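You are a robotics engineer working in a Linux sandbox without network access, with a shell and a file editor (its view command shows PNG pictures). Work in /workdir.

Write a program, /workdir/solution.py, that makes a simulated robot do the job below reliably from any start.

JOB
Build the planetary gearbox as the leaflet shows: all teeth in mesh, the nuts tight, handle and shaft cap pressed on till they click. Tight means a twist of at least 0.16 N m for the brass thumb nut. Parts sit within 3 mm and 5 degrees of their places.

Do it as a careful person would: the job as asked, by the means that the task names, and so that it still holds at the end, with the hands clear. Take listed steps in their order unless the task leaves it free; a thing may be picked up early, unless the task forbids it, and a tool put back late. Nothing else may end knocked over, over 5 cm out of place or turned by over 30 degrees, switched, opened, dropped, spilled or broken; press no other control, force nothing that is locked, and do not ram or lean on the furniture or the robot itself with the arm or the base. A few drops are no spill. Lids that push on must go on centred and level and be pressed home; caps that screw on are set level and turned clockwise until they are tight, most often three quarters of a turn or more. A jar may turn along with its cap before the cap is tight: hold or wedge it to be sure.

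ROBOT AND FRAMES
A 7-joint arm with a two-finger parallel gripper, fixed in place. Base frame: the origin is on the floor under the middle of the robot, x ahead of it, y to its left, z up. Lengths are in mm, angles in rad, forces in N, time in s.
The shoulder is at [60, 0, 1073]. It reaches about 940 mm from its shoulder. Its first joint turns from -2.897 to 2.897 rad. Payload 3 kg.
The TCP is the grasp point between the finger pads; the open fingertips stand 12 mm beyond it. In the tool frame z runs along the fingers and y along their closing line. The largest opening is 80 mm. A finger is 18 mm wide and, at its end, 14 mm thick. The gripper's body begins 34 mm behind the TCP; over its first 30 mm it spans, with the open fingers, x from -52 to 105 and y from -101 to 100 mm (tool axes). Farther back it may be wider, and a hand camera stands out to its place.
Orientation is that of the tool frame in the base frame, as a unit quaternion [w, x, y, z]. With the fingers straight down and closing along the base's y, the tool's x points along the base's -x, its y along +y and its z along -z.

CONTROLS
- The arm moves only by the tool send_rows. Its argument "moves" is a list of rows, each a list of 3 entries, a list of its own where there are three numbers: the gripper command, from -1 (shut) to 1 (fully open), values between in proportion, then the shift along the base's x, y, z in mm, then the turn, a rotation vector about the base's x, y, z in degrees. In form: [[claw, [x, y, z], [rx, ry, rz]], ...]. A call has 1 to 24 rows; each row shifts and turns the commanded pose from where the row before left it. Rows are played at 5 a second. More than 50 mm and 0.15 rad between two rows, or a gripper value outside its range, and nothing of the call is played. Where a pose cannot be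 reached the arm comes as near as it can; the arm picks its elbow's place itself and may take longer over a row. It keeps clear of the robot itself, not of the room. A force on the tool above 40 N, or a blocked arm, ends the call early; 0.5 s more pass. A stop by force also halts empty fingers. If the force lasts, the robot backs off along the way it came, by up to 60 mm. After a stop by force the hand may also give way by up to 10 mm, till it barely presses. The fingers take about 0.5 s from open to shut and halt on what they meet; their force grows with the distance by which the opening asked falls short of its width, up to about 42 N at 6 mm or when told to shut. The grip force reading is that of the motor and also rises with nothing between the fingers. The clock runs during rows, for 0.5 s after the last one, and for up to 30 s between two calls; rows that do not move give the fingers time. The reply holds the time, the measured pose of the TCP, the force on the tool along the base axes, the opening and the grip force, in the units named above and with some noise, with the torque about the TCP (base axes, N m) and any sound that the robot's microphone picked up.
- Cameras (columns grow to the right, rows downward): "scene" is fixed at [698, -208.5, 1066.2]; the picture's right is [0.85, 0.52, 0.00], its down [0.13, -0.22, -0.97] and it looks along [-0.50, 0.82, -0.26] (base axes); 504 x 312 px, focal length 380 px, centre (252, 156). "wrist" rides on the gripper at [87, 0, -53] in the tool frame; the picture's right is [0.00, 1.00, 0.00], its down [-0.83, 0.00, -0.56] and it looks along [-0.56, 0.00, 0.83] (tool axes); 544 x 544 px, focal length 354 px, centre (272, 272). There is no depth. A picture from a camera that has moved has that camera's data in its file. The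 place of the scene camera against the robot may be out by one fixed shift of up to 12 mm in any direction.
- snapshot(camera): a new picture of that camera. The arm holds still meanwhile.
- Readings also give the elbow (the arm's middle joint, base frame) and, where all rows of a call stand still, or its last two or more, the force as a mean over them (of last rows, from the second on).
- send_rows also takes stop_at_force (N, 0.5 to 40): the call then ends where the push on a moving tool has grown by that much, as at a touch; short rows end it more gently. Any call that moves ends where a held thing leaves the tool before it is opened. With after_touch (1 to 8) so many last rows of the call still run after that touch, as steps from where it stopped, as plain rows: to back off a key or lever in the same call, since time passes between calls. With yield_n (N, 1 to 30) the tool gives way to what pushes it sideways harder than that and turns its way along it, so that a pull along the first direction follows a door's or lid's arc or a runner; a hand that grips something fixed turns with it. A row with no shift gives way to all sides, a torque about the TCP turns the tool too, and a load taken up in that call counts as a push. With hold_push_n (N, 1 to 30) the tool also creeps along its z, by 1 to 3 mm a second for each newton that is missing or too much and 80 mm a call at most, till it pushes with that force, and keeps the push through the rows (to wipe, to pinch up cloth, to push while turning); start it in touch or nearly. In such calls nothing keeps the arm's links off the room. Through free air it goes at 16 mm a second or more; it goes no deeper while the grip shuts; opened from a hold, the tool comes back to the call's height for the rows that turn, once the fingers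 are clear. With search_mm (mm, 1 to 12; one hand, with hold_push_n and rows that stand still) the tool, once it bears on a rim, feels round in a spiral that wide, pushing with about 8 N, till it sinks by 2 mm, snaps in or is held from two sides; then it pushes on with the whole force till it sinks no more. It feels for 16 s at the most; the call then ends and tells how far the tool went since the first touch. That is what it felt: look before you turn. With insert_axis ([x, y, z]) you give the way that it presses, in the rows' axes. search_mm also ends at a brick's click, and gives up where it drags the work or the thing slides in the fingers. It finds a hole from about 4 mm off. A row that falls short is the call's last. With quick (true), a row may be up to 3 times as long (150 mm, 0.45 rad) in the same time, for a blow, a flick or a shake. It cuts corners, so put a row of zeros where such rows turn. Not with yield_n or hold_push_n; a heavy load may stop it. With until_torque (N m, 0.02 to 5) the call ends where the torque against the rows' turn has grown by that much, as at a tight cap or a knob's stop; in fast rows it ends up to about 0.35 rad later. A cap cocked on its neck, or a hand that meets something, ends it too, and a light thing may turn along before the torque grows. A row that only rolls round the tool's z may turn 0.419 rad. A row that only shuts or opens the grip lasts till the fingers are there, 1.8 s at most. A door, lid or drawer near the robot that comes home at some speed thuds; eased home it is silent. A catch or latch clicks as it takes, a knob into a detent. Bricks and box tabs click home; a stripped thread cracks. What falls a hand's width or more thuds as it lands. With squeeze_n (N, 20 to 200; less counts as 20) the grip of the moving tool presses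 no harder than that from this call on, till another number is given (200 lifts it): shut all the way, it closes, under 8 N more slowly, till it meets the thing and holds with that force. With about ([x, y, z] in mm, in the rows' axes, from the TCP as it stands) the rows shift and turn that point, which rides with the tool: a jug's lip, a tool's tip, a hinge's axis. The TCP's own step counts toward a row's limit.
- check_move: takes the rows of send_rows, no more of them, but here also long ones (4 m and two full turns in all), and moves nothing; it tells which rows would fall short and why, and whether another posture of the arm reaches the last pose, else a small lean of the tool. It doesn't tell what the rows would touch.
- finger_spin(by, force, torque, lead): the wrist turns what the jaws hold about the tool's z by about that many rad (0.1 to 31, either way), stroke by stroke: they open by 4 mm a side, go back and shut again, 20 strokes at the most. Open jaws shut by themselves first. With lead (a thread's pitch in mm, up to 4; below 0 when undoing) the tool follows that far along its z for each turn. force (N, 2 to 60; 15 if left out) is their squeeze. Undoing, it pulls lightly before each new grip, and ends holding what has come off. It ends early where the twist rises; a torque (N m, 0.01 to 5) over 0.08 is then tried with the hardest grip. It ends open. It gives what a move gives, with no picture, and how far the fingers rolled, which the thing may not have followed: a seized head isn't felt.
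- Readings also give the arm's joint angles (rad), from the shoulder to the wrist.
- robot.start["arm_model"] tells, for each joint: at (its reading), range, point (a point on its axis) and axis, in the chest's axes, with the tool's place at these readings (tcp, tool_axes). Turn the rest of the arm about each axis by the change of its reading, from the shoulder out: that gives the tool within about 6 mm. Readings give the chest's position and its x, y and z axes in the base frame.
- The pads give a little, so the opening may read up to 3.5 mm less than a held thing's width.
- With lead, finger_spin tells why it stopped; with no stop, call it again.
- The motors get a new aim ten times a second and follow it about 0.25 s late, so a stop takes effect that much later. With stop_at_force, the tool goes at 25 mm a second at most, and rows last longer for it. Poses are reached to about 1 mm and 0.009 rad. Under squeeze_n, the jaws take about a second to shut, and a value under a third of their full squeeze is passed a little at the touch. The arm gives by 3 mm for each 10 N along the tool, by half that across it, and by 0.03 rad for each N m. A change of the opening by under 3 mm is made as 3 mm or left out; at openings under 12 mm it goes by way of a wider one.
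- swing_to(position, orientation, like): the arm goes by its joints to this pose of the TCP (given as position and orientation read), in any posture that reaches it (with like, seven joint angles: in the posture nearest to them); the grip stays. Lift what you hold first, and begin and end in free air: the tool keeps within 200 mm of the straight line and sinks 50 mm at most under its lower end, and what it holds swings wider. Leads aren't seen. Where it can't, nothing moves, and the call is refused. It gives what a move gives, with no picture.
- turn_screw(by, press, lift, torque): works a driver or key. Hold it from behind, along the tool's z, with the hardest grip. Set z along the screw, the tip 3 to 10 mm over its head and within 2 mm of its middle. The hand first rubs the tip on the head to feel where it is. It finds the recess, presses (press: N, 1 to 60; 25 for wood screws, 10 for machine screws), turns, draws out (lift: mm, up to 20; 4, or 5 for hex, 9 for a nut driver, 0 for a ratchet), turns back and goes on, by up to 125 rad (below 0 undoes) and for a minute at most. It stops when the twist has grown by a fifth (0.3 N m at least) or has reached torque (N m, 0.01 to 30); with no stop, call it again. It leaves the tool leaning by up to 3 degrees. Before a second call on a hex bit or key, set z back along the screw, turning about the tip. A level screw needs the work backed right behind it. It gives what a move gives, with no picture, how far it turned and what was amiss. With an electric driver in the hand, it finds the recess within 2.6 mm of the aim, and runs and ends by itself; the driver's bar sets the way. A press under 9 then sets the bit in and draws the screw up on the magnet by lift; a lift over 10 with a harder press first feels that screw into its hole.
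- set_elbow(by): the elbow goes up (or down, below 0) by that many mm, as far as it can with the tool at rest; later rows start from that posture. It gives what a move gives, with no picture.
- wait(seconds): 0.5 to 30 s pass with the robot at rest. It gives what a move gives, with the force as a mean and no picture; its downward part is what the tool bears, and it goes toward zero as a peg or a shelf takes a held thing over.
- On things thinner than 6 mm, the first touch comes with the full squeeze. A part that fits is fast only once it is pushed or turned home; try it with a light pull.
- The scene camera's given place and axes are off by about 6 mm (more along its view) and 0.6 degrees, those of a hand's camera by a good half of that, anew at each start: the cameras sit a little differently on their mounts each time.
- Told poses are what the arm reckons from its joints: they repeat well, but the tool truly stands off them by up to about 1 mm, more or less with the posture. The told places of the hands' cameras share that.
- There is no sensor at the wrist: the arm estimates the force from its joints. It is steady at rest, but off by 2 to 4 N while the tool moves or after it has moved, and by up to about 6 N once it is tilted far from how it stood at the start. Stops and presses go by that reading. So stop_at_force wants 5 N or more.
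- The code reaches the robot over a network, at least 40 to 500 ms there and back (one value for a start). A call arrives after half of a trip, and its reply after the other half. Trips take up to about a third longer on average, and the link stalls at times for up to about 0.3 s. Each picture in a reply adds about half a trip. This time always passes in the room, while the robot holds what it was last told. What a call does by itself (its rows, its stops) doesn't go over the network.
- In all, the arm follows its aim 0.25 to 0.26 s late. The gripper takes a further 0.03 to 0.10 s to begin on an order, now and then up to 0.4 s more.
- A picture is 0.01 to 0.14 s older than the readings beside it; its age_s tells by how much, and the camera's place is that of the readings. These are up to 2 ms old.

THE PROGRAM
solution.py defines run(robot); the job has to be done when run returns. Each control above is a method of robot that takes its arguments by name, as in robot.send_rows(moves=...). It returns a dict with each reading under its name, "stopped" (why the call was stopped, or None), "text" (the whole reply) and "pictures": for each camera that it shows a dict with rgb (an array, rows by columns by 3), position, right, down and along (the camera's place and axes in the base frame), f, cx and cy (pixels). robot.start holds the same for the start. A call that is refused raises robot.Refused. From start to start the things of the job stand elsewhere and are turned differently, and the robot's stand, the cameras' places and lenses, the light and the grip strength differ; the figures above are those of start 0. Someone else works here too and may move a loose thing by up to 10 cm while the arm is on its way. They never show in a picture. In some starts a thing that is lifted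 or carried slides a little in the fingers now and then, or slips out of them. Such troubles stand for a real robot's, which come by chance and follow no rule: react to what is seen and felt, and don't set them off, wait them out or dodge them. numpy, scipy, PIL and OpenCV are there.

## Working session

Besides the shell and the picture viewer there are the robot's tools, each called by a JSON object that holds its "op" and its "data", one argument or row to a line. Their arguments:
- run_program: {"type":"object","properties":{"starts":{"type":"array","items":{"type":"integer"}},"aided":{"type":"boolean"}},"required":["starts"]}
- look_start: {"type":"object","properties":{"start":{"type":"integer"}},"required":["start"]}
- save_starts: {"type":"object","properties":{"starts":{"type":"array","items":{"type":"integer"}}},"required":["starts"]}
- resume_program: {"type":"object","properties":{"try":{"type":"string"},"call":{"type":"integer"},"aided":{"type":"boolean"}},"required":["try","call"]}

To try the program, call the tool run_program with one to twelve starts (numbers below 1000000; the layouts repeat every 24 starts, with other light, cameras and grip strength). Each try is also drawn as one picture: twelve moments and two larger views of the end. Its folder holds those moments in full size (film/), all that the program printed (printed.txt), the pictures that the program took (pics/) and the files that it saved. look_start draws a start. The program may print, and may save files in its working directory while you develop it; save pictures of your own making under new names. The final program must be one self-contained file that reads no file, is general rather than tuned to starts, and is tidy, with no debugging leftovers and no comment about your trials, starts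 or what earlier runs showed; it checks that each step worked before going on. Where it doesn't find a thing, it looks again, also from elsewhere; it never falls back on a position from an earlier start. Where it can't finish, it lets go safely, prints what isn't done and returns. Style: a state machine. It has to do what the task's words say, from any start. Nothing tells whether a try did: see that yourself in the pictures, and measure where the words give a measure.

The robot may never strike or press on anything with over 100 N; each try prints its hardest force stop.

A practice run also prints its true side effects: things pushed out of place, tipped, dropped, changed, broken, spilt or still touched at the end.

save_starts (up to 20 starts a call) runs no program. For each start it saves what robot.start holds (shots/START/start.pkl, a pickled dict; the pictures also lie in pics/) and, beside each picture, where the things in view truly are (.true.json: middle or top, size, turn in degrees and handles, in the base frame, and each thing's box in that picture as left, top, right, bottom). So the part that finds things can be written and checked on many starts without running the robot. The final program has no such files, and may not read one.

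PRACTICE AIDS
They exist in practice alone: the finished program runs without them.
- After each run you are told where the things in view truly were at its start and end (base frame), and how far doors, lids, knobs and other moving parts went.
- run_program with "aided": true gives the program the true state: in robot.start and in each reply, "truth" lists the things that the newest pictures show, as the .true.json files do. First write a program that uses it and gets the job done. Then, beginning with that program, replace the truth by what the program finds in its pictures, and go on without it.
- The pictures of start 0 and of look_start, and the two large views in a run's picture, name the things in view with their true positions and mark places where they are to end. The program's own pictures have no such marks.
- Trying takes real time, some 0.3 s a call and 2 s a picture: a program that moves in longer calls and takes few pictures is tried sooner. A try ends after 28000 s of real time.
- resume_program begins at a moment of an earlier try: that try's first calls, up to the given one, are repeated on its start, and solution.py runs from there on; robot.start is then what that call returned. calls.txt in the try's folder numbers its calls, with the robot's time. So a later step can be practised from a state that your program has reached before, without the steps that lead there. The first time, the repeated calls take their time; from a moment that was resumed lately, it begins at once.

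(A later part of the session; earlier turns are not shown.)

```bash
cd /workdir; cat dev/m1_geometry.py dev/m2_shape.py dev/m4b_search.py dev/m4c_clutter.py
```

```text
import functools
import itertools

import cv2
import numpy as np
from scipy import ndimage
from scipy.spatial.transform import Rotation

# ----------------------------------------------------------------------------------------------
# Geometry. Poses are 4 x 4 matrices, lengths are in mm and angles in degrees.
# ----------------------------------------------------------------------------------------------

UP = np.array([0.0, 0.0, 1.0])


def unit(v):
    v = np.asarray(v, float)
    return v / np.maximum(np.linalg.norm(v, axis=-1, keepdims=True), 1e-12)


def shift(*xyz):
    pose = np.eye(4)
    pose[:3, 3] = xyz[0] if len(xyz) == 1 else xyz
    return pose


def turn(axis, angle):
    pose = np.eye(4)
    axis = np.eye(3)["xyz".index(axis)] if isinstance(axis, str) else unit(axis)
    pose[:3, :3] = Rotation.from_rotvec(axis * angle, degrees=True).as_matrix()
    return pose


def nudge(step):
    """The pose that a shift and a rotation vector (six numbers) make."""
    pose = shift(step[:3])
    pose[:3, :3] = Rotation.from_rotvec(step[3:6], degrees=True).as_matrix()
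    return pose


def difference(pose, start):
    """The shift and the rotation vector, in the outer frame, that lead from start to pose."""
    rotation = Rotation.from_matrix(pose[:3, :3] @ start[:3, :3].T).as_rotvec(degrees=True)
    return np.r_[pose[:3, 3] - start[:3, 3], rotation]


def moved(pose, step):
    """The inverse of difference: the pose after a shift and a turn about its own origin."""
    result = nudge(np.r_[0, 0, 0, step[3:6]]) @ pose
    result[:3, 3] = pose[:3, 3] + step[:3]
    return result


def inverse(pose):
    result = np.eye(4)
    result[:3, :3] = pose[:3, :3].T
    result[:3, 3] = -pose[:3, :3].T @ pose[:3, 3]
    return result


def apply(pose, points):
    return np.asarray(points, float) @ pose[:3, :3].T + pose[:3, 3]


def polar(radius, angle, z=0.0):
    return np.array([radius * np.cos(np.radians(angle)), radius * np.sin(np.radians(angle)), z])


def bearing_of(vector):
    return float(np.degrees(np.arctan2(vector[1], vector[0])))


def yaw_of(pose):
    return bearing_of(pose[:3, 0])


def tilt_of(pose):
    return float(np.degrees(np.arccos(np.clip(pose[2, 2], -1, 1))))


def wrap(angle, period=360.0):
    return (angle + period / 2) % period - period / 2


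def apart(a, b):
    """The level distance between two poses or points."""
    a, b = (np.asarray(v)[:2, 3] if np.ndim(v) == 2 else np.asarray(v)[:2] for v in (a, b))
    return float(np.linalg.norm(a - b))


def level(pose):
    """The same pose with its z axis set upright."""
    return moved(pose, np.r_[0, 0, 0, swing(pose[:3, 2], UP)])


def swing(a, b):
    """The shortest rotation vector that takes direction a to direction b."""
    normal = np.cross(a, b)
    return unit(normal) * np.degrees(np.arctan2(np.linalg.norm(normal), np.dot(a, b)))


# ----------------------------------------------------------------------------------------------
# Shapes. Every part is a stack of upright prisms, some of them holes.
# ----------------------------------------------------------------------------------------------

def circle(diameter, centre=(0, 0), corners=None):
    corners = corners or int(np.clip(diameter * 3, 48, 240))
    angles = np.arange(corners) * 2 * np.pi / corners
    return np.c_[np.cos(angles), np.sin(angles)] * diameter / 2 + np.asarray(centre)[:2]


def rotated(outline, angle):
    return np.asarray(outline, float) @ turn("z", angle)[:2, :2].T


def box(x0, x1, y0, y1):
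    return np.array([[x0, y0], [x1, y0], [x1, y1], [x0, y1]], float)


def toothed(count, flank, phase=0.0):
    """A gear's outline from one flank of a tooth, given as rising (radius, half width) pairs."""
    tooth = [(r, -w) for r, w in flank] + [(r, w) for r, w in flank[::-1]]
    return np.vstack([rotated(tooth, phase + 360.0 * k / count) for k in range(count)])


class Shape:
    """A rigid body: a map of its columns for solid tests and samples of its edges and faces."""

    CELL = 0.2

    def __init__(self, solids, holes=(), marks=(), spacing=1.0):
        self.prisms = [(o, z0, z1, 1) for o, z0, z1 in solids] + [(o, z0, z1, -1) for o, z0, z1 in holes]
        corners = np.vstack([prism[0] for prism in self.prisms])
        self.origin = corners.min(0) - 1
        self._map_columns(np.ceil((corners.max(0) + 1 - self.origin) / self.CELL).astype(int))
        self.bottom, self.top = min(s[1] for s in solids), max(s[2] for s in solids)
        self.radius = float(np.linalg.norm(corners, axis=1).max())
        self.middle = np.array([0, 0, (self.bottom + self.top) / 2])
        self.reach = float(np.hypot(self.radius, (self.top - self.bottom) / 2))
        self._sample(spacing)
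        self.cloud = np.vstack([self.point[self.sharp][::2], self.skin[::7]])
        for outline, z, facing in marks:
            self._paint(np.c_[outline, np.full(len(outline), z)], facing)

    def _map_columns(self, size):
        self.low = np.full(size[::-1], np.inf, np.float32)
        self.high = -self.low
        for outline, z0, z1, sign in self.prisms:
            mask = np.zeros(self.low.shape, np.uint8)
            cv2.fillPoly(mask, [np.round((outline - self.origin) / self.CELL * 16).astype(np.int32)], 1, shift=4)
            mask = mask > 0
            if sign > 0:
                self.low[mask] = np.minimum(self.low[mask], z0)
                self.high[mask] = np.maximum(self.high[mask], z1)
            else:
                from_below, from_above = mask & (self.low > z0 - 0.01), mask & (self.high < z1 + 0.01)
                self.low[from_below] = z1
                self.high[from_above] = z0

    def contains(self, points):
        cell = np.round((points[..., :2] - self.origin) / self.CELL).astype(int)
        column = np.clip(cell[..., 0], 0, self.low.shape[1] - 1)
        row = np.clip(cell[..., 1], 0, self.low.shape[0] - 1)
        return (points[..., 2] > self.low[row, column]) & (points[..., 2] < self.high[row, column])

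    def _sample(self, spacing):
        edges, faces = [], []
        for index, (outline, z0, z1, sign) in enumerate(self.prisms):
            start = np.c_[outline, np.zeros(len(outline))]
            side = np.roll(start, -1, 0) - start
            length = np.linalg.norm(side, axis=1)
            normal = sign * np.cross(unit(side), UP)
            ends = np.cumsum(length)
            along = (np.arange(int(ends[-1] / spacing)) + 0.5) * ends[-1] / int(ends[-1] / spacing)
            k = np.searchsorted(ends, along)
            rim = start[k] + unit(side)[k] * (along - ends[k] + length[k])[:, None]
            for z, facing in ((z0, -sign), (z1, sign)) if sign > 0 else ((z0, -1), (z1, 1)):
                edges.append((rim + z * UP, unit(side)[k], normal[k], np.tile(facing * UP, (len(k), 1)), index))
            before = np.roll(normal, 1, 0)
            convex = sign * np.cross(before, normal)[:, 2] > -0.1
            for z in np.arange(z0 + spacing / 2, z1, spacing):
                edges.append((start[convex] + z * UP, np.tile(UP, (convex.sum(), 1)), before[convex], normal[convex], index))
            for z in np.arange(z0 + spacing, z1 - spacing / 2, 2 * spacing):
                faces.append((rim[::2] + z * UP, normal[k][::2]))
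        point, tangent, first, second = (np.vstack([e[i] for e in edges]) for i in range(4))
        prism = np.concatenate([np.full(len(e[0]), e[4]) for e in edges])
        sharp = np.sum(first * second, 1) < 0.8
        real = self.contains(point - 0.35 * (first + second)) & ~self.contains(point + 0.35 * (first + second))
        for a, b in ((first, second), (second, first)):
            real &= ~(sharp & self.contains(point + 0.45 * a - 0.35 * b))
        self.point, self.tangent, self.first, self.second, self.sharp, self.prism = (
            values[real] for values in (point, tangent, first, second, sharp, prism))
        stride = int(1.5 * spacing / self.CELL)
        rows, columns = np.nonzero((self.high > self.low)[::stride, ::stride])
        xy = np.c_[columns, rows] * stride * self.CELL + self.origin
        for heights, facing in ((self.high, UP), (self.low, -UP)):
            faces.append((np.c_[xy, heights[rows * stride, columns * stride]], np.tile(facing, (len(xy), 1))))
        skin, outward = (np.vstack([f[i] for f in faces]) for i in range(2))
        bare = self.contains(skin - 0.35 * outward) & ~self.contains(skin + 0.35 * outward)
        self.skin, self.outward = skin[bare], outward[bare]

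    def _paint(self, line, facing):
        """Adds a line where the colour changes on a level face."""
        normal = np.tile(facing * UP, (len(line), 1))
        self.point = np.vstack([self.point, line])
        self.tangent = np.vstack([self.tangent, unit(np.roll(line, -1, 0) - np.roll(line, 1, 0))])
        self.first, self.second = np.vstack([self.first, normal]), np.vstack([self.second, normal])
        self.sharp = np.r_[self.sharp, np.ones(len(line), bool)]
        self.prism = np.r_[self.prism, np.full(len(line), -1)]

    def hides(self, points, eye):
        """Tells for each point whether the body stands between it and the eye (all in its frame)."""
        ray = unit(eye - points)
        nearest = np.sum((self.middle - points) * ray, 1)
        half = self.reach ** 2 - np.sum((self.middle - points) ** 2, 1) + nearest ** 2
        near = np.nonzero((half > 0) & (nearest + np.sqrt(np.abs(half)) > 0))[0]
        hidden = np.zeros(len(points), bool)
        if len(near):
            enter = np.maximum(nearest[near] - np.sqrt(half[near]), 0)
            leave = nearest[near] + np.sqrt(half[near])
            steps = np.linspace(0, 1, int(np.clip(2 * self.reach, 40, 110))) ** 1.5
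            depth = enter[:, None] + (leave - enter)[:, None] * steps
            hidden[near] = self.contains(points[near, None] + ray[near, None] * depth[..., None]).any(1)
        return hidden


# ----------------------------------------------------------------------------------------------
# Search: colour proposes places, a swarm of poses closes in on each, and the edges decide.
# ----------------------------------------------------------------------------------------------

def plan_view(paint, views, centre, radius, height, step=2.0):
    """A level grid of points round a centre, and how much of a paint the views show on each."""
    line = np.arange(-radius, radius + 1, step)
    ground = np.dstack([*np.meshgrid(centre[0] + line, centre[1] + line), np.full((len(line),) * 2, height)])
    total, weight = np.zeros(ground.shape[:2]), np.full(ground.shape[:2], 1e-14)
    for view in views:
        local = apply(inverse(view.eye), ground)
        pixels = view.pixels(local)
        trust = view.read(pixels, view.free) * (local[..., 2] > 20) / np.sum(local ** 2, 2) ** 2
        total += view.read(pixels, view.painted(paint)) / 255 * trust
        weight += trust
    return ground, total / weight


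def propose(kind, views, centre, radius, heights):
    """Points near a centre, at any of the heights, where a part's paint gathers; the likeliest first."""
    grounds, covers = zip(*(plan_view(kind.paint, views, centre, radius, height) for height in heights))
    responses = np.array([cv2.filter2D(cover, -1, kind.template) for cover in covers])
    best, layer = responses.max(0), responses.argmax(0)
    peaks = np.argwhere((best == ndimage.maximum_filter(best, int(kind.shape.radius / 2) * 2 + 1)) & (best > 0.05))
    return [grounds[layer[peak]][peak] for peak in sorted(map(tuple, peaks), key=lambda peak: -best[peak])]


def colour_score(kind, poses, views):
    """For each pose: the paint on the part's faces less the paint just outside its contour."""
    rotation, origin = poses[:, :3, :3].astype(np.float32), poses[:, None, :3, 3].astype(np.float32)
    sums = np.zeros((4, len(poses)))
    for view in views:
        back = inverse(view.eye).astype(np.float32)
        turned, offset = (back[:3, :3] @ rotation).transpose(0, 2, 1), origin @ back[:3, :3].T + back[:3, 3]
        eye = -offset @ turned.transpose(0, 2, 1)
        sight = unit(eye - kind.shape.middle).astype(np.float32)[:, 0]
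        facing = np.maximum(sight @ kind.outward.T, 0)
        contour = (sight @ kind.first.T) * (sight @ kind.second.T) < 0.02
        outside = kind.first + kind.second
        outside = unit(outside - (sight @ outside.T)[..., None] * sight[:, None])
        for row, points, weight in ((0, kind.skin, facing), (2, kind.rim + 2.2 * outside, contour)):
            pixels = view.pixels(points.astype(np.float32) @ turned + offset)
            weight = weight * (view.read(pixels, view.free) > 127)
            sums[row] += np.sum(view.read(pixels, view.painted(kind.paint)) * weight, 1) / 255
            sums[row + 1] += np.sum(weight, 1)
    return sums[0] / (sums[1] + 3) - sums[2] / (sums[3] + 3)


def scatter(poses, middle, distance, angles, chance):
    """The poses, each shifted and turned about the part's middle at random."""
    count = len(poses)
    spin = Rotation.from_rotvec(chance.normal(size=(count, 3)) * angles, degrees=True)
    result = poses.copy()
    result[:, :3, :3] = spin.as_matrix() @ poses[:, :3, :3]
    result[:, :3, 3] += (poses[:, :3, :3] - result[:, :3, :3]) @ middle + chance.normal(size=(count, 3)) * distance
    return result


def swarm(kind, views, point, low, high):
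    """The pose near a point, tilted from low to high, that best explains the part's paint, and its score."""
    chance, shape = np.random.default_rng(0), kind.shape
    count = 600 if kind.period or high > low else 200
    angles = np.c_[chance.uniform(0, 360, count), chance.uniform(low, high, count), chance.uniform(0, 360, count)]
    poses = np.tile(np.eye(4), (count, 1, 1))
    poses[:, :3, :3] = Rotation.from_euler("ZYZ", angles, degrees=True).as_matrix()
    poses[:, :3, 3] = point - poses[:, :3, :3] @ shape.middle + chance.normal(size=(count, 3)) * (3 + shape.radius / 20)
    for size, kept in ((4, 24), (3, 20), (2.2, 14), (1.6, 10), (1.2, 6), (0.8, 4), (0.5, 3)):
        best = poses[np.argsort(-colour_score(kind, poses, views))[:kept]]
        angles = np.degrees(size / shape.reach) * np.array([high > low, high > low, 1])
        poses = np.vstack([best, scatter(np.repeat(best, 160 // kept, 0), shape.middle, size * 0.7, angles, chance)])
    scores = colour_score(kind, poses, views)
    return float(scores.max()), poses[np.argmax(scores)]


def nearest_views(views, point, count=3):
    """The views that show a point best."""
    views = [view for view in views if view.shows(point)]
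    return sorted(views, key=lambda v: np.linalg.norm(v.eye[:3, 3] - point) * (1 + np.sum((v.project(point) / v.centre - 1) ** 4)))[:count]


def lowest(shape, pose):
    return float(apply(pose, shape.point[shape.sharp])[:, 2].min())


def sharpen(kind, pose, views, others, free):
    """Brings a rough pose onto the edges: first its place and turn, then all that is free."""
    shape = kind.shape
    shifts = (grid(2.4, 1.2)[:, None] + np.outer([-4, -2, 0, 2, 4], UP)).reshape(-1, 3)
    angles = {30: range(0, 30, 5), 60: range(0, 60, 5)}.get(kind.period, range(0, 120, 2) if shape is RING else [0])
    if len(angles) > 1:
        pose, _ = best_of(shape, [pose @ turn("z", a) for a in angles], shifts[::3], views[:2], others)
    pose, _ = best_of(shape, [pose], shifts, views, others)
    tilt = 6 if free else 0.3
    return fit(shape, pose, views, [2, 2, 2, tilt, tilt, 6], others, 3.5)


def tidied(kind, pose):
    """The same part's pose with the needless freedom taken out: right way up, and its y axis level if it is round."""
    if kind.reversible and tilt_of(pose) > 90:
        pose = pose @ shift(2 * kind.shape.middle) @ turn("x", 180)
    if not kind.period and tilt_of(pose) > 1:
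        pose = pose @ turn("z", bearing_of(pose[2, :2]))
    return pose


def recognise(kind, views, point, others, tumbled=False):
    """The best pose of a part near a point, and the share of its edges that the views show there."""
    attitudes = [(0, 0), (3, 28)]
    if kind.period <= 60:
        attitudes += [(90, 90)] + [(180, 180)] * (tumbled and not kind.reversible) + [(25, 90), (90, 170)] * tumbled
    elif tumbled:
        attitudes += [(25, 60)]
    best = 0.0, None, 0.0
    for low, high in attitudes:
        colour, pose = swarm(kind, views, point, low, high)
        if colour > 0.22:
            pose, share = sharpen(kind, pose, views, others, high > low)
            merit = share - 0.05 * (high > low) - 0.02 * (low > 0)
            if merit > best[0] and colour_score(kind, pose[None], views)[0] > 0.15:
                best = merit, tidied(kind, pose), share
        if best[0] > 0.66 and not tumbled and kind.shape is not HANDLE or colour < 0.15 and not tumbled:
            break
    return best[1], best[2]


def hollowness(view, pose, height):
    """How much darker a part's end face is in its middle than near its rim."""
    middle, rim = (view.read(view.project(apply(pose, [polar(r, a, height) for r in radii for a in range(0, 360, 30)])))
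                   for radii in ((0.8, 1.8), (5.2, 6.0)))
    return float(np.log((np.median(rim.mean(1)) + 5) / (np.median(middle.mean(1)) + 5)))


# ----------------------------------------------------------------------------------------------
# The surroundings: the leaflet and the cloth to keep clear of, the boards to put things down on.
# ----------------------------------------------------------------------------------------------

TABLE, BOARD = 740.0, 8.0


def stereo_points(views):
    """Points of anything with a pattern, from features that two views share."""
    sift, points = cv2.SIFT_create(900, contrastThreshold=0.015), [np.zeros((0, 3))]
    features = [sift.detectAndCompute(view.rgb.mean(2).astype(np.uint8), view.free) for view in views]
    for (a, (spots_a, marks_a)), (b, (spots_b, marks_b)) in itertools.combinations(zip(views, features), 2):
        base = b.eye[:3, 3] - a.eye[:3, 3]
        if len(spots_a) < 2 or len(spots_b) < 2 or not 50 < np.linalg.norm(base) < 330:
            continue
        pairs = [m for m, n in cv2.BFMatcher().knnMatch(marks_a, marks_b, k=2) if m.distance < 0.8 * n.distance]
        if pairs:
            ray_a = a.rays([spots_a[m.queryIdx].pt for m in pairs])
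            ray_b = b.rays([spots_b[m.trainIdx].pt for m in pairs])
            normal = np.cross(ray_a, ray_b)
            length = np.sum(np.cross(base, ray_b) * normal, 1) / (np.sum(normal ** 2, 1) + 1e-12)
            good = (np.abs(unit(normal) @ base) < 2) & (length > 80) & (length < 800)
            points.append(a.eye[:3, 3] + ray_a[good] * length[good, None])
    return np.vstack(points)


def leaflet_points(views, table):
    """Points on the steep printed sheet that stands on the table, if the views show one."""
    points = stereo_points(views)
    points = points[points[:, 2] > table + 15]
    chance, best = np.random.default_rng(0), points[:0]
    for _ in range(1500 if len(points) > 15 else 0):
        a, b, c = points[chance.choice(len(points), 3, replace=False)]
        normal = np.cross(b - a, c - a)
        near = points[np.abs((points - a) @ unit(normal)) < 4]
        if np.linalg.norm(normal) > 1000 and 0.2 < abs(unit(normal)[2]) < 0.75 and len(near) > len(best):
            best = near
    if len(best) < 15:
        return points[:0]
    middle = best.mean(0)
    normal = np.linalg.svd(best - middle, full_matrices=False)[2][2]
    along = unit(np.cross(UP, normal))
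    upward = np.cross(normal, along)
    left, right = np.percentile((best - middle) @ along, [1, 99])
    spare = max(50, 420 - (right - left))
    across, up = np.meshgrid(np.arange(left - spare, right + spare, 8), np.arange(0, 310, 8))
    bottom = middle + upward * (table - middle[2]) / upward[2]
    return bottom + across.reshape(-1, 1) * along + up.reshape(-1, 1) * upward


def patches(cover, smallest):
    """The connected patches of a plan view that have at least so many cells."""
    labels, count = ndimage.label(ndimage.binary_opening(cover > 0.5, iterations=2))
    return [labels == k for k in range(1, count + 1) if np.sum(labels == k) >= smallest]


class Surroundings:
    """What the survey shows of the table besides the parts."""

    def __init__(self, views, foot):
        self.table = foot[2, 3]
        self.leaflet = leaflet_points(views, self.table)
        ground, cover = plan_view(CLOTH, views, foot[:3, 3], 660, self.table + 10, 4)
        heaps = [np.zeros((0, 3))]
        for patch in patches(cover, 420):
            height = np.minimum(25 + 8 * ndimage.distance_transform_edt(ndimage.binary_closing(patch, iterations=3)), 115)
            heaps.append((ground + height[..., None] * UP)[patch][::3])
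        self.cloth = np.vstack(heaps)
        ground, cover = plan_view(wood, views, foot[:3, 3], 660, self.table + BOARD, 4)
        boards, room = np.zeros(cover.shape, np.uint8), np.zeros(cover.shape)
        for patch in patches(cover, 1200):
            corners = cv2.boxPoints(cv2.minAreaRect(np.argwhere(patch)[:, ::-1].astype(np.int32)))
            cv2.fillConvexPoly(boards, np.round(corners).astype(np.int32), 1)
            room += 4 * ndimage.distance_transform_edt(patch)
        self.boards = ground[::2, ::2][boards[::2, ::2] > 0] - 2.5 * UP
        self.spots, self.room = ground[::3, ::3][room[::3, ::3] > 20], room[::3, ::3][room[::3, ::3] > 20]
        self.points = np.vstack([self.leaflet, self.cloth, self.boards])

    def covers(self, point):
        """Tells whether a point lies under the leaflet or the cloth."""
        tall = np.vstack([self.leaflet[self.leaflet[:, 2] > self.table + 10], self.cloth[self.cloth[:, 2] > self.table + 55]])
        return bool(np.any(np.linalg.norm(tall[:, :2] - point[:2], axis=1) < 9))
```

```bash
cd /workdir; cat dev/build.py dev/devhead.py dev/lg.py dev/rv.py dev/core.py; python dev/lg.py 021_start5; nproc; free -m
```

```text
"""build.py [extra.py ...] -> /workdir/solution.py (dev build);  build.py final -> clean build"""
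import glob,sys,re
final=sys.argv[1:]==['final']
src=''.join(open(f).read() for f in sorted(glob.glob('/workdir/dev/m[0-9]*_*.py')))
if final:
    src=''.join(l for l in src.splitlines(True) if not l.rstrip().endswith('# dev'))
    src=re.sub(r'return keep\((.*)\)\n',r'return \1\n',src)
elif sys.argv[1:2]==['resume']:
    src+='\n'+open('/workdir/dev/devhead.py').read()+f'''
def run(robot):
    job,first=restore(_Counted(robot),{sys.argv[2]!r},{int(sys.argv[3])}); job.first=first
    experiment(job)
def experiment(job): job.run()
'''+''.join('\n'+open(f).read() for f in sys.argv[4:])
else:
    src+='\n'+open('/workdir/dev/devhead.py').read()+''.join('\n'+open(f).read() for f in sys.argv[1:])
compile(src,'solution.py','exec')
open('/workdir/solution.py','w').write(src); print(len(src.splitlines()),'lines')
import pickle as _pickle
_LOG=[None]; VIEWS=[]
np.set_printoptions(precision=2,suppress=True,linewidth=200)
def note(*a):
    if _LOG[0] is None: _LOG[0]=open('log.txt','a')
    print(*a,file=_LOG[0],flush=True)
def brief(r):
    skip=('clock','position','orientation','force','ft_torque','finger_gap','gripper_force','joint angles','elbow','chest','joints allow')
    extra=[l for l in r['text'].split('\n') if not l.startswith(skip) and l.strip()]
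    return 't%.1f p%s F%s T%s gap%.1f q7 %.2f %s'%(r['clock'],r['position'],r['force'],r['ft_torque'],r['finger_gap'],r['joint angles'][6],' | '.join(extra)[:600])
def keep(view):
    view.number=len(VIEWS); VIEWS.append(0)
    _pickle.dump(dict(rgb=view.rgb.astype(np.uint8),tool=view.tool,gap=view.gap,f=view.focal,centre=view.centre,mount=view.camera.mount),open('v%03d.pkl'%view.number,'wb'))
    note('VIEW',view.number)
    return view
def mark(view,tag,bodies):
    _pickle.dump((view.number,view.camera.mount,[([k for k,v in globals().items() if v is s and k.isupper()][0],p) for s,p in bodies]),open('m%03d_%s.pkl'%(view.number,tag),'wb'))
CALLS=[0]
class _Counted:
    def __init__(s,robot): s._r=robot; s.start=robot.start; s.Refused=robot.Refused
    def __getattr__(s,name):
        f=getattr(s._r,name)
        def g(**k):
            r=f(**k); CALLS[0]+=1; return r
        return g
def _named():
    d={'S'+k:v for k,v in globals().items() if isinstance(v,Shape) and k.isupper()}; d.update({'K'+k:v for k,v in KINDS.items()}); return d
def checkpoint(job,state):
    ids={id(v):k for k,v in _named().items()}; ids[id(job.robot)]='robot'
    if job.room is not None and not getattr(job.room,'_saved',0):
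        _pickle.dump(job.room.__dict__,open('room.pkl','wb')); job.room._saved=1
    if job.room is not None: ids[id(job.room)]='room'
    classes={id(v):'C'+k for k,v in globals().items() if isinstance(v,type)}
    class P(_pickle.Pickler):
        def persistent_id(s,o): return ids.get(id(o)) or (classes.get(id(o)) if isinstance(o,type) and o.__module__==Job.__module__ else None)
    reply=job.arm.reply; job.arm.reply={k:v for k,v in reply.items() if k not in('pictures','truth')}
    try: P(open('c%04d_%s.pkl'%(CALLS[0],state.__name__),'wb')).dump(({k:v for k,v in job.__dict__.items() if not callable(v) or k=='robot'},state.__name__,len(VIEWS)))
    except Exception as e: note('no checkpoint',e)
    job.arm.reply=reply
def restore(robot,run,call,state=None):
    import glob
    names=_named(); names['robot']=robot
    room=Surroundings.__new__(Surroundings); room.__dict__=_pickle.load(open(f'/workdir/runs/{run}/room.pkl','rb')); room._saved=0; names['room']=room
    class U(_pickle.Unpickler):
        def persistent_load(s,k): return globals()[k[1:]] if k[0]=='C' else names[k]
    import os
    f=sorted(glob.glob(f'/workdir/runs/{run}/c{call:04d}_{state or "*"}.pkl'),key=os.path.getmtime)[0]
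    d,name,views=U(open(f,'rb')).load()
    job=Job.__new__(Job)
    try: Job.__init__(job,type('R',(),{'start':dict(d['arm'].reply,arm_model={'point':[[60,0,0]]})})())
    except Exception as e: pass
    job.__dict__.update(d); CALLS[0]=call; VIEWS[:]=[0]*views
    return job,getattr(job,name)
def run(robot):
    Job(_Counted(robot)).run()
"""lg.py RUN [from_call to_call] : compact log. Without a range: one line per part attempt."""
import sys,re
L=open(f'/workdir/runs/{sys.argv[1]}/log.txt').read().split('\n')
if len(sys.argv)==2:
    out='';last=None
    for l in L:
        if l.startswith('====='):
            w=l.split()
            if w[1]=='choose' or last is None: out+=f'\n{w[-1]:>4} t{float(w[3]):.0f} {w[2]}:'
            else: out+=' '+w[1][:5]
            last=w[1]
        elif l.startswith('SETBACK'): out+=' <'+l[8:30]+'>'
        elif l.startswith('DROPPED'): out+=' !DROP'
        elif 'thud' in l: out+=' (thud)'
        elif 'out of reach' in l: out+=' (reach)'
    print(out)
else:
    a,b=int(sys.argv[2]),int(sys.argv[3]); on=False; full='-v' in sys.argv
    for l in L:
        if l.startswith('====='): on=a<=int(l.split()[-1])<b
        if not on or l.startswith('   miss'): continue
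        if l.startswith('send_rows'):
            if not full and 'hold_push' not in l and re.search(r'q7 \S+ *(mean force.*)?$',l): continue
            l=re.sub(r"'insert_axis': \[.*?\]|'yield_n': 2, |mean force: \[.*?\]|send_rows | T\[.*?\]",'',l)
        print(re.sub(r' +',' ',re.sub(r'(\.\d\d)\d+',r'\1',l.replace('np.float64','')))[:230])
"""rv.py RUN tag... : montage of marks (e.g. 017_hover) or plain views (17)"""
exec(open('/workdir/dev/core.py').read())
def load(run,n,cam=None):
    d=pickle.load(open(f'/workdir/runs/{run}/v{n:03d}.pkl','rb'))
    if cam is None: cam=Camera(); cam.mount=d['mount']
    E=d['tool']@NOMINAL_MOUNT
    v=View(dict(rgb=d['rgb'],f=d['f'],cx=d['centre'][0]+.5,cy=d['centre'][1]+.5,position=E[:3,3],right=E[:3,0],down=E[:3,1],along=E[:3,2]),cam,d['gap']); v.number=n
    return v
def marks(run,n):
    return [(f.split('_')[-1][:-4],)+pickle.load(open(f,'rb')) for f in sorted(glob.glob(f'/workdir/runs/{run}/m{n:03d}_*.pkl'))]
def panel(run,n,size=440,half=None,dots=True):
    v=load(run,n); ms=marks(run,n); pts=[];cols=[];centre=np.array([272,272.]);h=272
    if ms:
        _,_,mount,bodies=ms[-1]; v.camera.mount=mount; bodies=[(globals()[k],p) for k,p in bodies]
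        for i,(S,P) in enumerate(bodies):
            if not dots: break
            o=Outline.of(v,S,P,bodies[:i]+bodies[i+1:],reach=3,most=260 if S.radius<30 else 500)
            if len(o.start): m,t=o.match(0*o.start[:,0],.8); pts+=list(o.start); cols+=[(0,255,0) if a>.25 else (255,0,255) for a in t]
        S,P=bodies[-1]; centre=v.project(apply(P,S.middle)); h=half or np.clip(S.radius*7+40,110,272)
        if h>=272: centre=np.array([272,272.])
    im=draw(v,np.array(pts+[[-99,-99]]),size,half=h,centre=centre,cols=cols+[(0,0,0)])
    cv2.putText(im,f'{n} '+(ms[-1][0] if ms else ''),(4,16),0,.55,(255,255,255),2); return im
if __name__=='__main__':
    run=sys.argv[1]; a=sys.argv[2:]; dots='-n' not in a; half=272 if '-w' in a else None
    ns=[int(x) for x in a if x[0]!='-']
    k=3 if len(ns) in(1,2,3,5,6,9) else 4
    mont([panel(run,n,440 if k==3 else 330,half,dots) for n in ns],min(k,len(ns)))
import glob,os
for _f in sorted(glob.glob('/workdir/dev/m[0-9]*_*.py')):
    exec(compile(open(_f).read(),_f,'exec'))
import pickle,sys
np.set_printoptions(precision=3,suppress=True,linewidth=170)
def mont(ims,n,name='/workdir/pics/a.png'):
    ims=list(ims)
    while len(ims)%n: ims.append(np.zeros_like(ims[0]))
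    cv2.imwrite(name,np.vstack([np.hstack(ims[i:i+n]) for i in range(0,len(ims),n)])[:,:,::-1])
def draw(view,pts,size=500,half=None,centre=None,gamma=0.7,cols=None,flip=True):
    pts=np.asarray(pts)
    if centre is None: centre=(pts.min(0)+pts.max(0))/2
    if half is None: half=(pts.max(0)-pts.min(0)).max()/2+10
    s=size/(2*half); M=np.array([[s,0,size/2-s*centre[0]],[0,s,size/2-s*centre[1]]])
    im=cv2.warpAffine((255*(view.rgb/255)**gamma).astype(np.uint8),M,(size,size),flags=cv2.INTER_CUBIC)
    for i,p in enumerate(pts):
        q=M@[p[0],p[1],1]; cv2.circle(im,(int(q[0]*16),int(q[1]*16)),14,(0,255,0) if cols is None else cols[i],-1,cv2.LINE_AA,4)
    return im[::-1,::-1].copy() if flip else im

   0 t0 None: surve
  34 t49 collar: appro take carry align lower relea retre check
  53 t92 carrier: appro take carry align lower relea retre check
  72 t122 bearing: appro take carry align align lower start press retre check
 109 t181 bearing: appro take carry align align lower start press retre check
 144 t238 bearing: appro take carry align align lower start press searc <it cannot be found>
 177 t288 bearing: appro take carry align align lower start press retre check
 211 t348 ring: appro take carry align lower relea retre check
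 228 t378 planet: appro take carry align align lower relea retre check
 250 t410 planet: appro take carry align align lower relea retre check
 271 t441 planet: appro take carry align align lower relea retre check
 293 t475 sun: appro take carry align lower relea retre check
 312 t503 sleeve: appro take carry align lower relea retre check
 331 t533 sleeve: appro take carry align lower relea retre check
 350 t561 sleeve: appro take carry align lower relea retre check
 368 t587 bridge: appro take carry align lower relea retre check
 387 t615 nut: appro take carry align lower screw retre check
 407 t790 nut: appro take carry align lower screw retre check
 427 t978 nut: appro take carry align lower back_ <it does not go onto it> align lower back_ <it does not go onto it> align lower screw retre check
 458 t1278 crank: appro take carry align <the gearbox cannot be > carry align <its seat keeps moving> carry align lower back_ <it does not go onto it> align lower back_ <it does not go onto it> align lower back_ <it does not go onto it> align <its seat keeps moving> carry align <the gearbox cannot be > carry align <the gearbox cannot be > carry align <the gearbox cannot be > carry align lower back_ <it does not go onto it> set_d <it cannot be held in a>
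 523 t1484 crank: appro take carry align lower back_ <it does not go onto it> align <the gearbox cannot be > carry align <the gearbox cannot be > carry align <the gearbox cannot be > withd repor
2
               total        used        free      shared  buff/cache   available
Mem:            3984         349        3532          13         325        3635
Swap:              0           0           0
```

```bash
cd /workdir; python dev/lg.py 021_start5 72 211 | cut -c1-190 | grep -v "^VIEW\|^  seen" | head -150
```

```text
===== choose bearing 122.1 call 72
PLAN bearing ((5.1), array([670.66, 84.05, 763.06, -3.11, 0.12, 0.18]))
PLAN bearing ((5.1), array([706.38, 87.52, 764.01, 6.25, 0.06, 0.23]))
PLAN bearing ((5.1), array([744.27, 90.64, 764.62, 1.9 , -0.01, 0.4 ]))
===== approach bearing 122.1 call 72
RESIGHT [ 0.23 -0.39 0.28 0.25 -0.13 -0. ] 0.57 [0.9]
DOWN [ 0.17 -0.89 1.03 0.38 -0.06 -0. ] 0.54
===== take bearing 135.9 call 78
===== carry bearing 138.5 call 80
===== align bearing 142.3 call 81
BOX True [ 0.27 0.26 -0.08 -0.04 0.03 0.05 -0.01 0.46 0.02] [0.77 0. 0.76] angle 59.8 tip [0.46 0.02 0. ]
HELD [-0.99 0.16 0.38 0.25 -0.07 -0. ] 0.52
OFFSET [-1.75 1.28 67.47 -0.11 -0.69 0. ] drop 0.0
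===== align bearing 146.0 call 84
BOX True [-0.19 0.16 0.24 -0.02 0.01 -0.21 0.23 -0.07 -0.42] [0.59 0. 0.69] angle 60.1 tip [ 0.39 -0.4 0. ]
HELD [-0.11 0.01 -0.07 0.18 1.68 0. ] 0.61
OFFSET [ 0.76 0.56 24.68 -2.34 -0.4 -0.01] drop 0.0
===== lower bearing 149.2 call 88
===== start bearing 149.2 call 88
{'hold_push_n': 10, } t154.3 p[423.8, 594.3, 784.9] F[0.6, 0.9, 10.3] gap21.1 q7 -0.76 
{'hold_push_n': 14, } t156.2 p[423.8, 593.8, 783.2] F[-0.2, 1.2, 12.9] gap21.1 q7 -0.76 
{'hold_push_n': 17, } t158.1 p[422.9, 593.4, 778.3] F[1.5, 1.0, 14.8] gap20.8 q7 -0.77 
{'hold_push_n': 4, } t160.4 p[422.9, 593.4, 778.5] F[1.9, 2.0, 3.6] gap20.8 q7 -0.77 
HELD [-0.88 0.53 0.18 -0.35 5.38 0. ] 0.29
SLID [ 0.25 0.1 -2.86 -0.56 1.78 -0. ] 0.76
STARTED ((0.20), (9.41), 0.93)
===== press bearing 163.7 call 97
BOX True [ 0.08 -0.37 -0.07 0.04 0.01 0.21 -2.64 0.43 -1. ] [0.76 0. 0.72] angle 57.4 tip [4.05 5.29 0. ]
ON SEAT [ 0.9 0.99 10.68 0.09 0.36 -0. ] 0.64
{'hold_push_n': 23, } t173.8 p[424.0, 593.1, 777.7] F[4.8, 7.2, 20.1] gap12.0 q7 -0.68 
PRESSED -0.54 False
{'hold_push_n': 4, } t176.2 p[423.9, 593.0, 777.9] F[0.9, 2.4, 3.8] gap11.7 q7 -0.68 
===== retreat bearing 177.9 call 106
===== check bearing 180.9 call 108
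BOX True [-0.28 0.09 -0.12 0.02 -0.03 -0.11 -1.66 -3.4 -5.34] [0.78 0. 0.63] angle 55.8 tip [0.5 0.78 0. ]
ON SEAT [-0.05 0.2 -2.13 -1.31 -0.82 0. ] 0.59
===== choose bearing 180.9 call 109
PLAN bearing ((4.6), array([706.38, 87.52, 764.01, 6.25, 0.06, 0.23]))
PLAN bearing ((4.6), array([744.27, 90.64, 764.62, 1.9 , -0.01, 0.4 ]))
===== approach bearing 180.9 call 109
RESIGHT [ 0.62 2. -3.24 0.37 -0.11 0. ] 0.59 [0.9]
DOWN [ 0.92 1.56 -2.24 0.06 -0.39 0. ] 0.50
===== take bearing 193.0 call 115
===== carry bearing 195.7 call 117
===== align bearing 199.6 call 118
BOX True [ 0.07 -0.15 0.19 0.01 0.01 0.09 -0.14 -0.66 -0.58] [0.79 0. 0.86 0.61] angle 55.6 tip [-0.16 0.19 0. ]
HELD [ 1.18 0.86 -0.3 0.22 -0.01 0. ] 0.69
OFFSET [-1.9 -1.57 66.81 -0.51 0.84 -0. ] drop 0.0
===== align bearing 203.3 call 121
BOX True [ 0.18 -0.09 -0.1 -0. -0.01 -0.08 0.14 0. -0.02] [0.74 0. 0.77 0.79] angle 55.8 tip [-0.16 0.18 0. ]
HELD [ 0.34 0.02 -0.4 -0.39 -0.1 0. ] 0.78
OFFSET [-0.4 -0.61 25.52 0.36 0.59 -0. ] drop 0.0
===== lower bearing 204.7 call 123
===== start bearing 204.7 call 123
{'hold_push_n': 10, } t210.2 p[359.3, 570.2, 784.5] F[-0.1, 0.1, 9.9] gap20.8 q7 0.47 
{'hold_push_n': 14, } t212.1 p[359.7, 570.4, 783.5] F[-0.9, 0.8, 12.3] gap20.8 q7 0.46 
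{'hold_push_n': 17, } t214.0 p[360.3, 570.3, 780.9] F[-1.5, 1.6, 14.6] gap20.8 q7 0.47 
{'hold_push_n': 4, } t216.3 p[360.0, 569.5, 780.6] F[0.9, 2.3, 3.9] gap20.8 q7 0.47 
HELD [-1.14 0.17 -0.31 -0.89 2.47 -0. ] 0.64
SLID [ 0.96 0.06 -2.42 -0.24 1.15 -0.01] 0.75
STARTED ((0.81), (11.99), 1.17)
===== press bearing 220.0 call 132
BOX True [ 0.04 0.14 -0.19 0.01 0.02 0.1 0.36 5.15 -0.74] [0.75 0. 0.63 0.68] angle 56.2 tip [-2.09 -0.21 0. ]
ON SEAT [ 0. -0.2 13.54 -1.22 3.26 0. ] 0.74
{'hold_push_n': 23, } t230.4 p[359.1, 569.2, 777.8] F[-7.7, -1.6, 22.5] gap11.7 q7 0.40 
PRESSED -0.33 False
{'hold_push_n': 4, } t232.8 p[358.4, 567.0, 778.3] F[-1.9, 1.3, 2.7] gap11.8 q7 0.40 
===== retreat bearing 234.5 call 141
===== check bearing 237.5 call 143
BOX True [-0.11 0.03 -0.17 0.01 -0.04 -0.06 -0.16 6.78 -0.64] [0.73 0. 0.84 0.65] angle 56.0 tip [-0.47 -0.16 0. ]
ON SEAT [-0.1 0.15 0.1 -0.25 1.17 -0. ] 0.71
===== choose bearing 237.5 call 144
PLAN bearing ((4.1), array([706.38, 87.52, 764.01, 6.25, 0.06, 0.23]))
===== approach bearing 237.5 call 144
RESIGHT [ 1.08 2.01 -2.99 -0.02 0.07 -0. ] 0.60 [0.91]
DOWN [ 0.97 1.59 -2.37 0.21 0.18 0. ] 0.53
===== take bearing 247.9 call 150
===== carry bearing 250.5 call 152
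===== align bearing 254.9 call 153
BOX True [ 0.09 -0.12 0.04 0.02 -0.02 -0.11 -0.13 -0.14 -0.27] [0.76 0. 0.77 0.63 0.57] angle 55.9 tip [-0.61 -0.43 0. ]
HELD [-0.53 0.99 -0.65 0.58 -0.92 0. ] 0.61
OFFSET [-0.16 0.72 67.15 0.17 -1.19 -0.01] drop 0.0
===== align bearing 258.6 call 156
BOX True [ 0.05 -0.04 0. 0.05 0.01 0.09 0.09 0.45 0.28] [0.73 0.02 0.65 0.66 0.55] angle 55.9 tip [-0.16 -0.15 0. ]
HELD [ 0.62 0.03 -0.66 0.06 0.3 0. ] 0.74
OFFSET [-0.95 -1.21 25.99 0.1 -0.47 -0. ] drop 0.0
===== lower bearing 261.8 call 160
===== start bearing 261.8 call 160
{'hold_push_n': 10, } t267.0 p[415.5, 521.5, 786.0] F[-0.9, -4.4, 10.0] gap20.8 q7 -0.59 
{'hold_push_n': 14, } t268.9 p[415.6, 521.7, 785.3] F[-0.2, -4.5, 12.8] gap20.8 q7 -0.59 
{'hold_push_n': 17, } t270.8 p[415.7, 522.3, 783.6] F[-0.4, -5.2, 15.4] gap20.8 q7 -0.59 
{'hold_push_n': 4, } t273.1 p[414.1, 522.0, 783.8] F[-0.8, -1.2, 3.4] gap20.8 q7 -0.61 
HELD [-0.9 -0.27 -0.67 -0.52 -0.15 -0. ] 0.56
STARTED ((1.13), (14.78), 0.70)
===== press bearing 276.7 call 169
BOX True [-0.07 0.35 0.26 -0.07 -0.02 -0.06 -2.9 -3.45 6.1 ] [0.67 0.04 0.78 0.7 0.54] angle 53.0 tip [-0.27 -0.43 0. ]
ON SEAT [ 0.23 0.06 -1.63 1.32 0.56 0. ] 0.20
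===== search bearing 278.6 call 171
SETBACK it cannot be found
BOX True [ 0.01 -0.3 0.43 -0.05 0.04 -0.04 -0.21 -0.46 0.73] [0.78 0. 0.69 0.78 0.77] angle 52.8 tip [-0.73 0.3 0. ]
 seen bearing [411.85 503.36 759.7 ] 0.85 (array([412.99, 503.64, 752.76]), 0, np.True_)
DETECT bearing [(array([412.99, 503.64, 752.76]), 0)]
===== choose bearing 287.9 call 177
PLAN bearing ((21.9), array([613.21, 54.74, 766.68, 52.43, 12.05, -8.78]))
===== approach bearing 287.9 call 177
RESIGHT [ 0.72 -0.21 -0.99 0.35 -0.42 -0. ] 0.68 [0.82]
DOWN [ 0.63 -0.1 -1.19 0.32 -0.48 0. ] 0.60
===== take bearing 306.1 call 183
===== carry bearing 308.7 call 185
===== align bearing 312.1 call 186
BOX True [-0.13 0.08 -0.37 -0.02 0. 0.14 0.16 0.7 -0.3 ] [0.74 0. 0.81 0.66 0.56] angle 53.0 tip [-0.03 -0. 0. ]
HELD [-0.95 0.47 -0.06 -0.26 0.43 0. ] 0.86
OFFSET [-0.15 1.23 67.3 -0.65 -0.15 -0. ] drop 0.0
===== align bearing 315.9 call 189
BOX True [ 0.14 0.11 -0. -0.04 0.01 0.01 -0.15 -0.13 -0.13] [0.68 0. 0.74 0. 0.61] angle 52.9 tip [-0.16 -0.13 0. ]
HELD [-0.21 -0.03 0.19 0.17 0.34 -0. ] 0.78
OFFSET [ 0.53 -0.08 25.53 -0.36 0.44 -0. ] drop 0.0
===== lower bearing 317.3 call 191
===== start bearing 317.3 call 191
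{'hold_push_n': 10, } t322.8 p[409.6, 518.2, 786.6] F[0.5, -2.3, 9.2] gap20.5 q7 -0.55 
{'hold_push_n': 14, } t324.7 p[409.8, 519.3, 783.2] F[0.6, -3.1, 12.0] gap20.5 q7 -0.55 
{'hold_push_n': 4, } t327.0 p[408.8, 519.2, 783.2] F[1.7, 0.0, 3.2] gap20.5 q7 -0.54 
HELD [-0.37 0.04 -0.22 -0.16 0.93 0. ] 0.82
STARTED ((0.81), (10.26), 1.42)
===== press bearing 330.4 call 199
BOX True [-0.1 -0.15 -0. -0. -0.02 -0.06 1.98 -2.38 5.16] [0.72 0. 0.66 0. 0.53] angle 54.8 tip [ 0.44 -1.53 0. ]
ON SEAT [-0.23 0.07 11.48 -2.99 0.9 0. ] 0.80
{'hold_push_n': 23, } t341.0 p[414.9, 523.5, 777.6] F[1.6, -5.8, 20.7] gap11.4 q7 -0.33 
PRESSED -0.76 False
{'hold_push_n': 4, } t343.3 p[413.2, 521.9, 778.2] F[3.1, 1.9, 3.9] gap11.6 q7 -0.32 
===== retreat bearing 345.0 call 208
===== check bearing 348.0 call 210
BOX False [ 0.19 0.03 -0.33 0.02 -0. 0.03 1.98 0.24 -0.5 ] [0.77 0. 0.26 0.26 0.25] angle 56.8 tip [ 3.29 -7.09 0. ]
BOX True [ 0.23 -0.01 -0.47 0.05 -0.01 0.01 -0.5 0.44 -1.36] [0.75 0. 0.64 0.52 0.78] angle 184.3 tip [ 0.44 -1.36 0. ]
ON SEAT [ 0.7 -0.19 -1.37 -0.76 -0.23 0. ] 0.59
```

```bash
cd /workdir; grep -n "finger_spin" runs/021_start5/log.txt | cut -c1-520; cat runs/021_start5/calls.txt | sed -n 395,410p | cut -c1-200; ls runs/021_start5 | grep -v "^[vmc][0-9]"
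```

```text
1055:finger_spin {'by': 25, 'force': 15, 'torque': 0.25, 'lead': 1.0} t697.9 p[472.2, 554.6, 819.9] F[-0.7, 0.9, -0.8] T[-0.07, -0.29, 0.2] gap36.3 q7 2.05 mean force: [-0.73, 0.96, -0.81] | fingers rolled: 19.199 | strokes: 7
1056:finger_spin {'by': 25, 'force': 15, 'torque': 0.25, 'lead': 1.0} t757.1 p[472.3, 554.4, 817.7] F[0.5, 0.5, -1.0] T[-0.15, -0.01, 0.08] gap36.8 q7 2.07 mean force: [0.51, 0.54, -0.97] | fingers rolled: 15.708 | strokes: 6
1057:finger_spin {'by': 25, 'force': 15, 'torque': 0.25, 'lead': 1.0} t786.8 p[471.7, 554.4, 816.8] F[1.5, 0.4, -0.4] T[-0.13, 0.03, -0.08] gap35.8 q7 1.17 mean force: [1.36, 0.53, -0.43] | fingers rolled: 2.356 | strokes: 4 | stopped: the twist at the wrist rose to the torque asked for
1106:finger_spin {'by': 25, 'force': 15, 'torque': 0.25, 'lead': 1.0} t873.4 p[368.8, 628.9, 820.4] F[-1.4, 1.4, 0.9] T[-0.11, -0.28, 0.14] gap35.8 q7 2.04 mean force: [-1.43, 1.36, 0.86] | fingers rolled: 19.199 | strokes: 7
1107:finger_spin {'by': 25, 'force': 15, 'torque': 0.25, 'lead': 1.0} t956.5 p[368.4, 628.4, 817.7] F[-0.5, -0.1, -0.7] T[0.08, -0.02, -0.01] gap35.8 q7 1.78 mean force: [-0.35, -0.18, -0.7] | fingers rolled: 18.989 | strokes: 9
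1108:finger_spin {'by': 25, 'force': 15, 'torque': 0.25, 'lead': 1.0} t975.1 p[368.0, 628.6, 818.1] F[0.9, 2.4, -2.5] T[-0.43, -0.2, 0.05] gap35.8 q7 -0.97 mean force: [0.9, 2.46, -2.52] | fingers rolled: 0.035 | strokes: 2 | stopped: the twist at the wrist rose to the torque asked for
1188:finger_spin {'by': 25, 'force': 15, 'torque': 0.25, 'lead': 1.0} t1074.3 p[355.7, 501.4, 823.0] F[0.9, 0.9, -1.3] T[-0.11, -0.08, 0.03] gap36.8 q7 2.07 mean force: [0.8, 0.8, -1.34] | fingers rolled: 19.373 | strokes: 7
1189:finger_spin {'by': 25, 'force': 15, 'torque': 0.25, 'lead': 1.0} t1141.5 p[354.8, 502.0, 820.7] F[0.6, -0.9, -0.7] T[0.23, -0.07, 0.19] gap35.8 q7 2.08 mean force: [0.54, -0.77, -0.68] | fingers rolled: 18.675 | strokes: 7
1190:finger_spin {'by': 25, 'force': 15, 'torque': 0.25, 'lead': 1.0} t1208.9 p[355.6, 499.9, 821.5] F[0.4, 1.0, 0.2] T[-0.08, -0.01, -0.05] gap35.6 q7 -1.10 mean force: [-0.1, 0.96, -0.19] | fingers rolled: 8.36 | strokes: 8
1191:finger_spin {'by': 25, 'force': 15, 'torque': 0.25, 'lead': 1.0} t1275.7 p[355.3, 499.9, 821.8] F[-0.3, 0.5, -1.5] T[-0.14, -0.23, 0.09] gap35.5 q7 -0.28 mean force: [-0.49, 0.54, -1.59] | fingers rolled: 13.648 | strokes: 8 | stopped: the twist at the wrist rose to the torque asked for
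395 627.6 s send_rows
396 631.8 s send_rows
397 632.0 s snapshot
398 633.7 s send_rows
399 634.6 s send_rows
400 635.5 s send_rows
401 637.5 s send_rows
402 697.9 s finger_spin
403 757.1 s finger_spin
404 786.8 s finger_spin
405 788.3 s send_rows
406 789.6 s send_rows
407 789.8 s snapshot
408 794.7 s send_rows
409 794.9 s snapshot
410 796.5 s send_rows
calls.txt
film
film.png
log.txt
pics
printed.txt
room.pkl
solution.py
```

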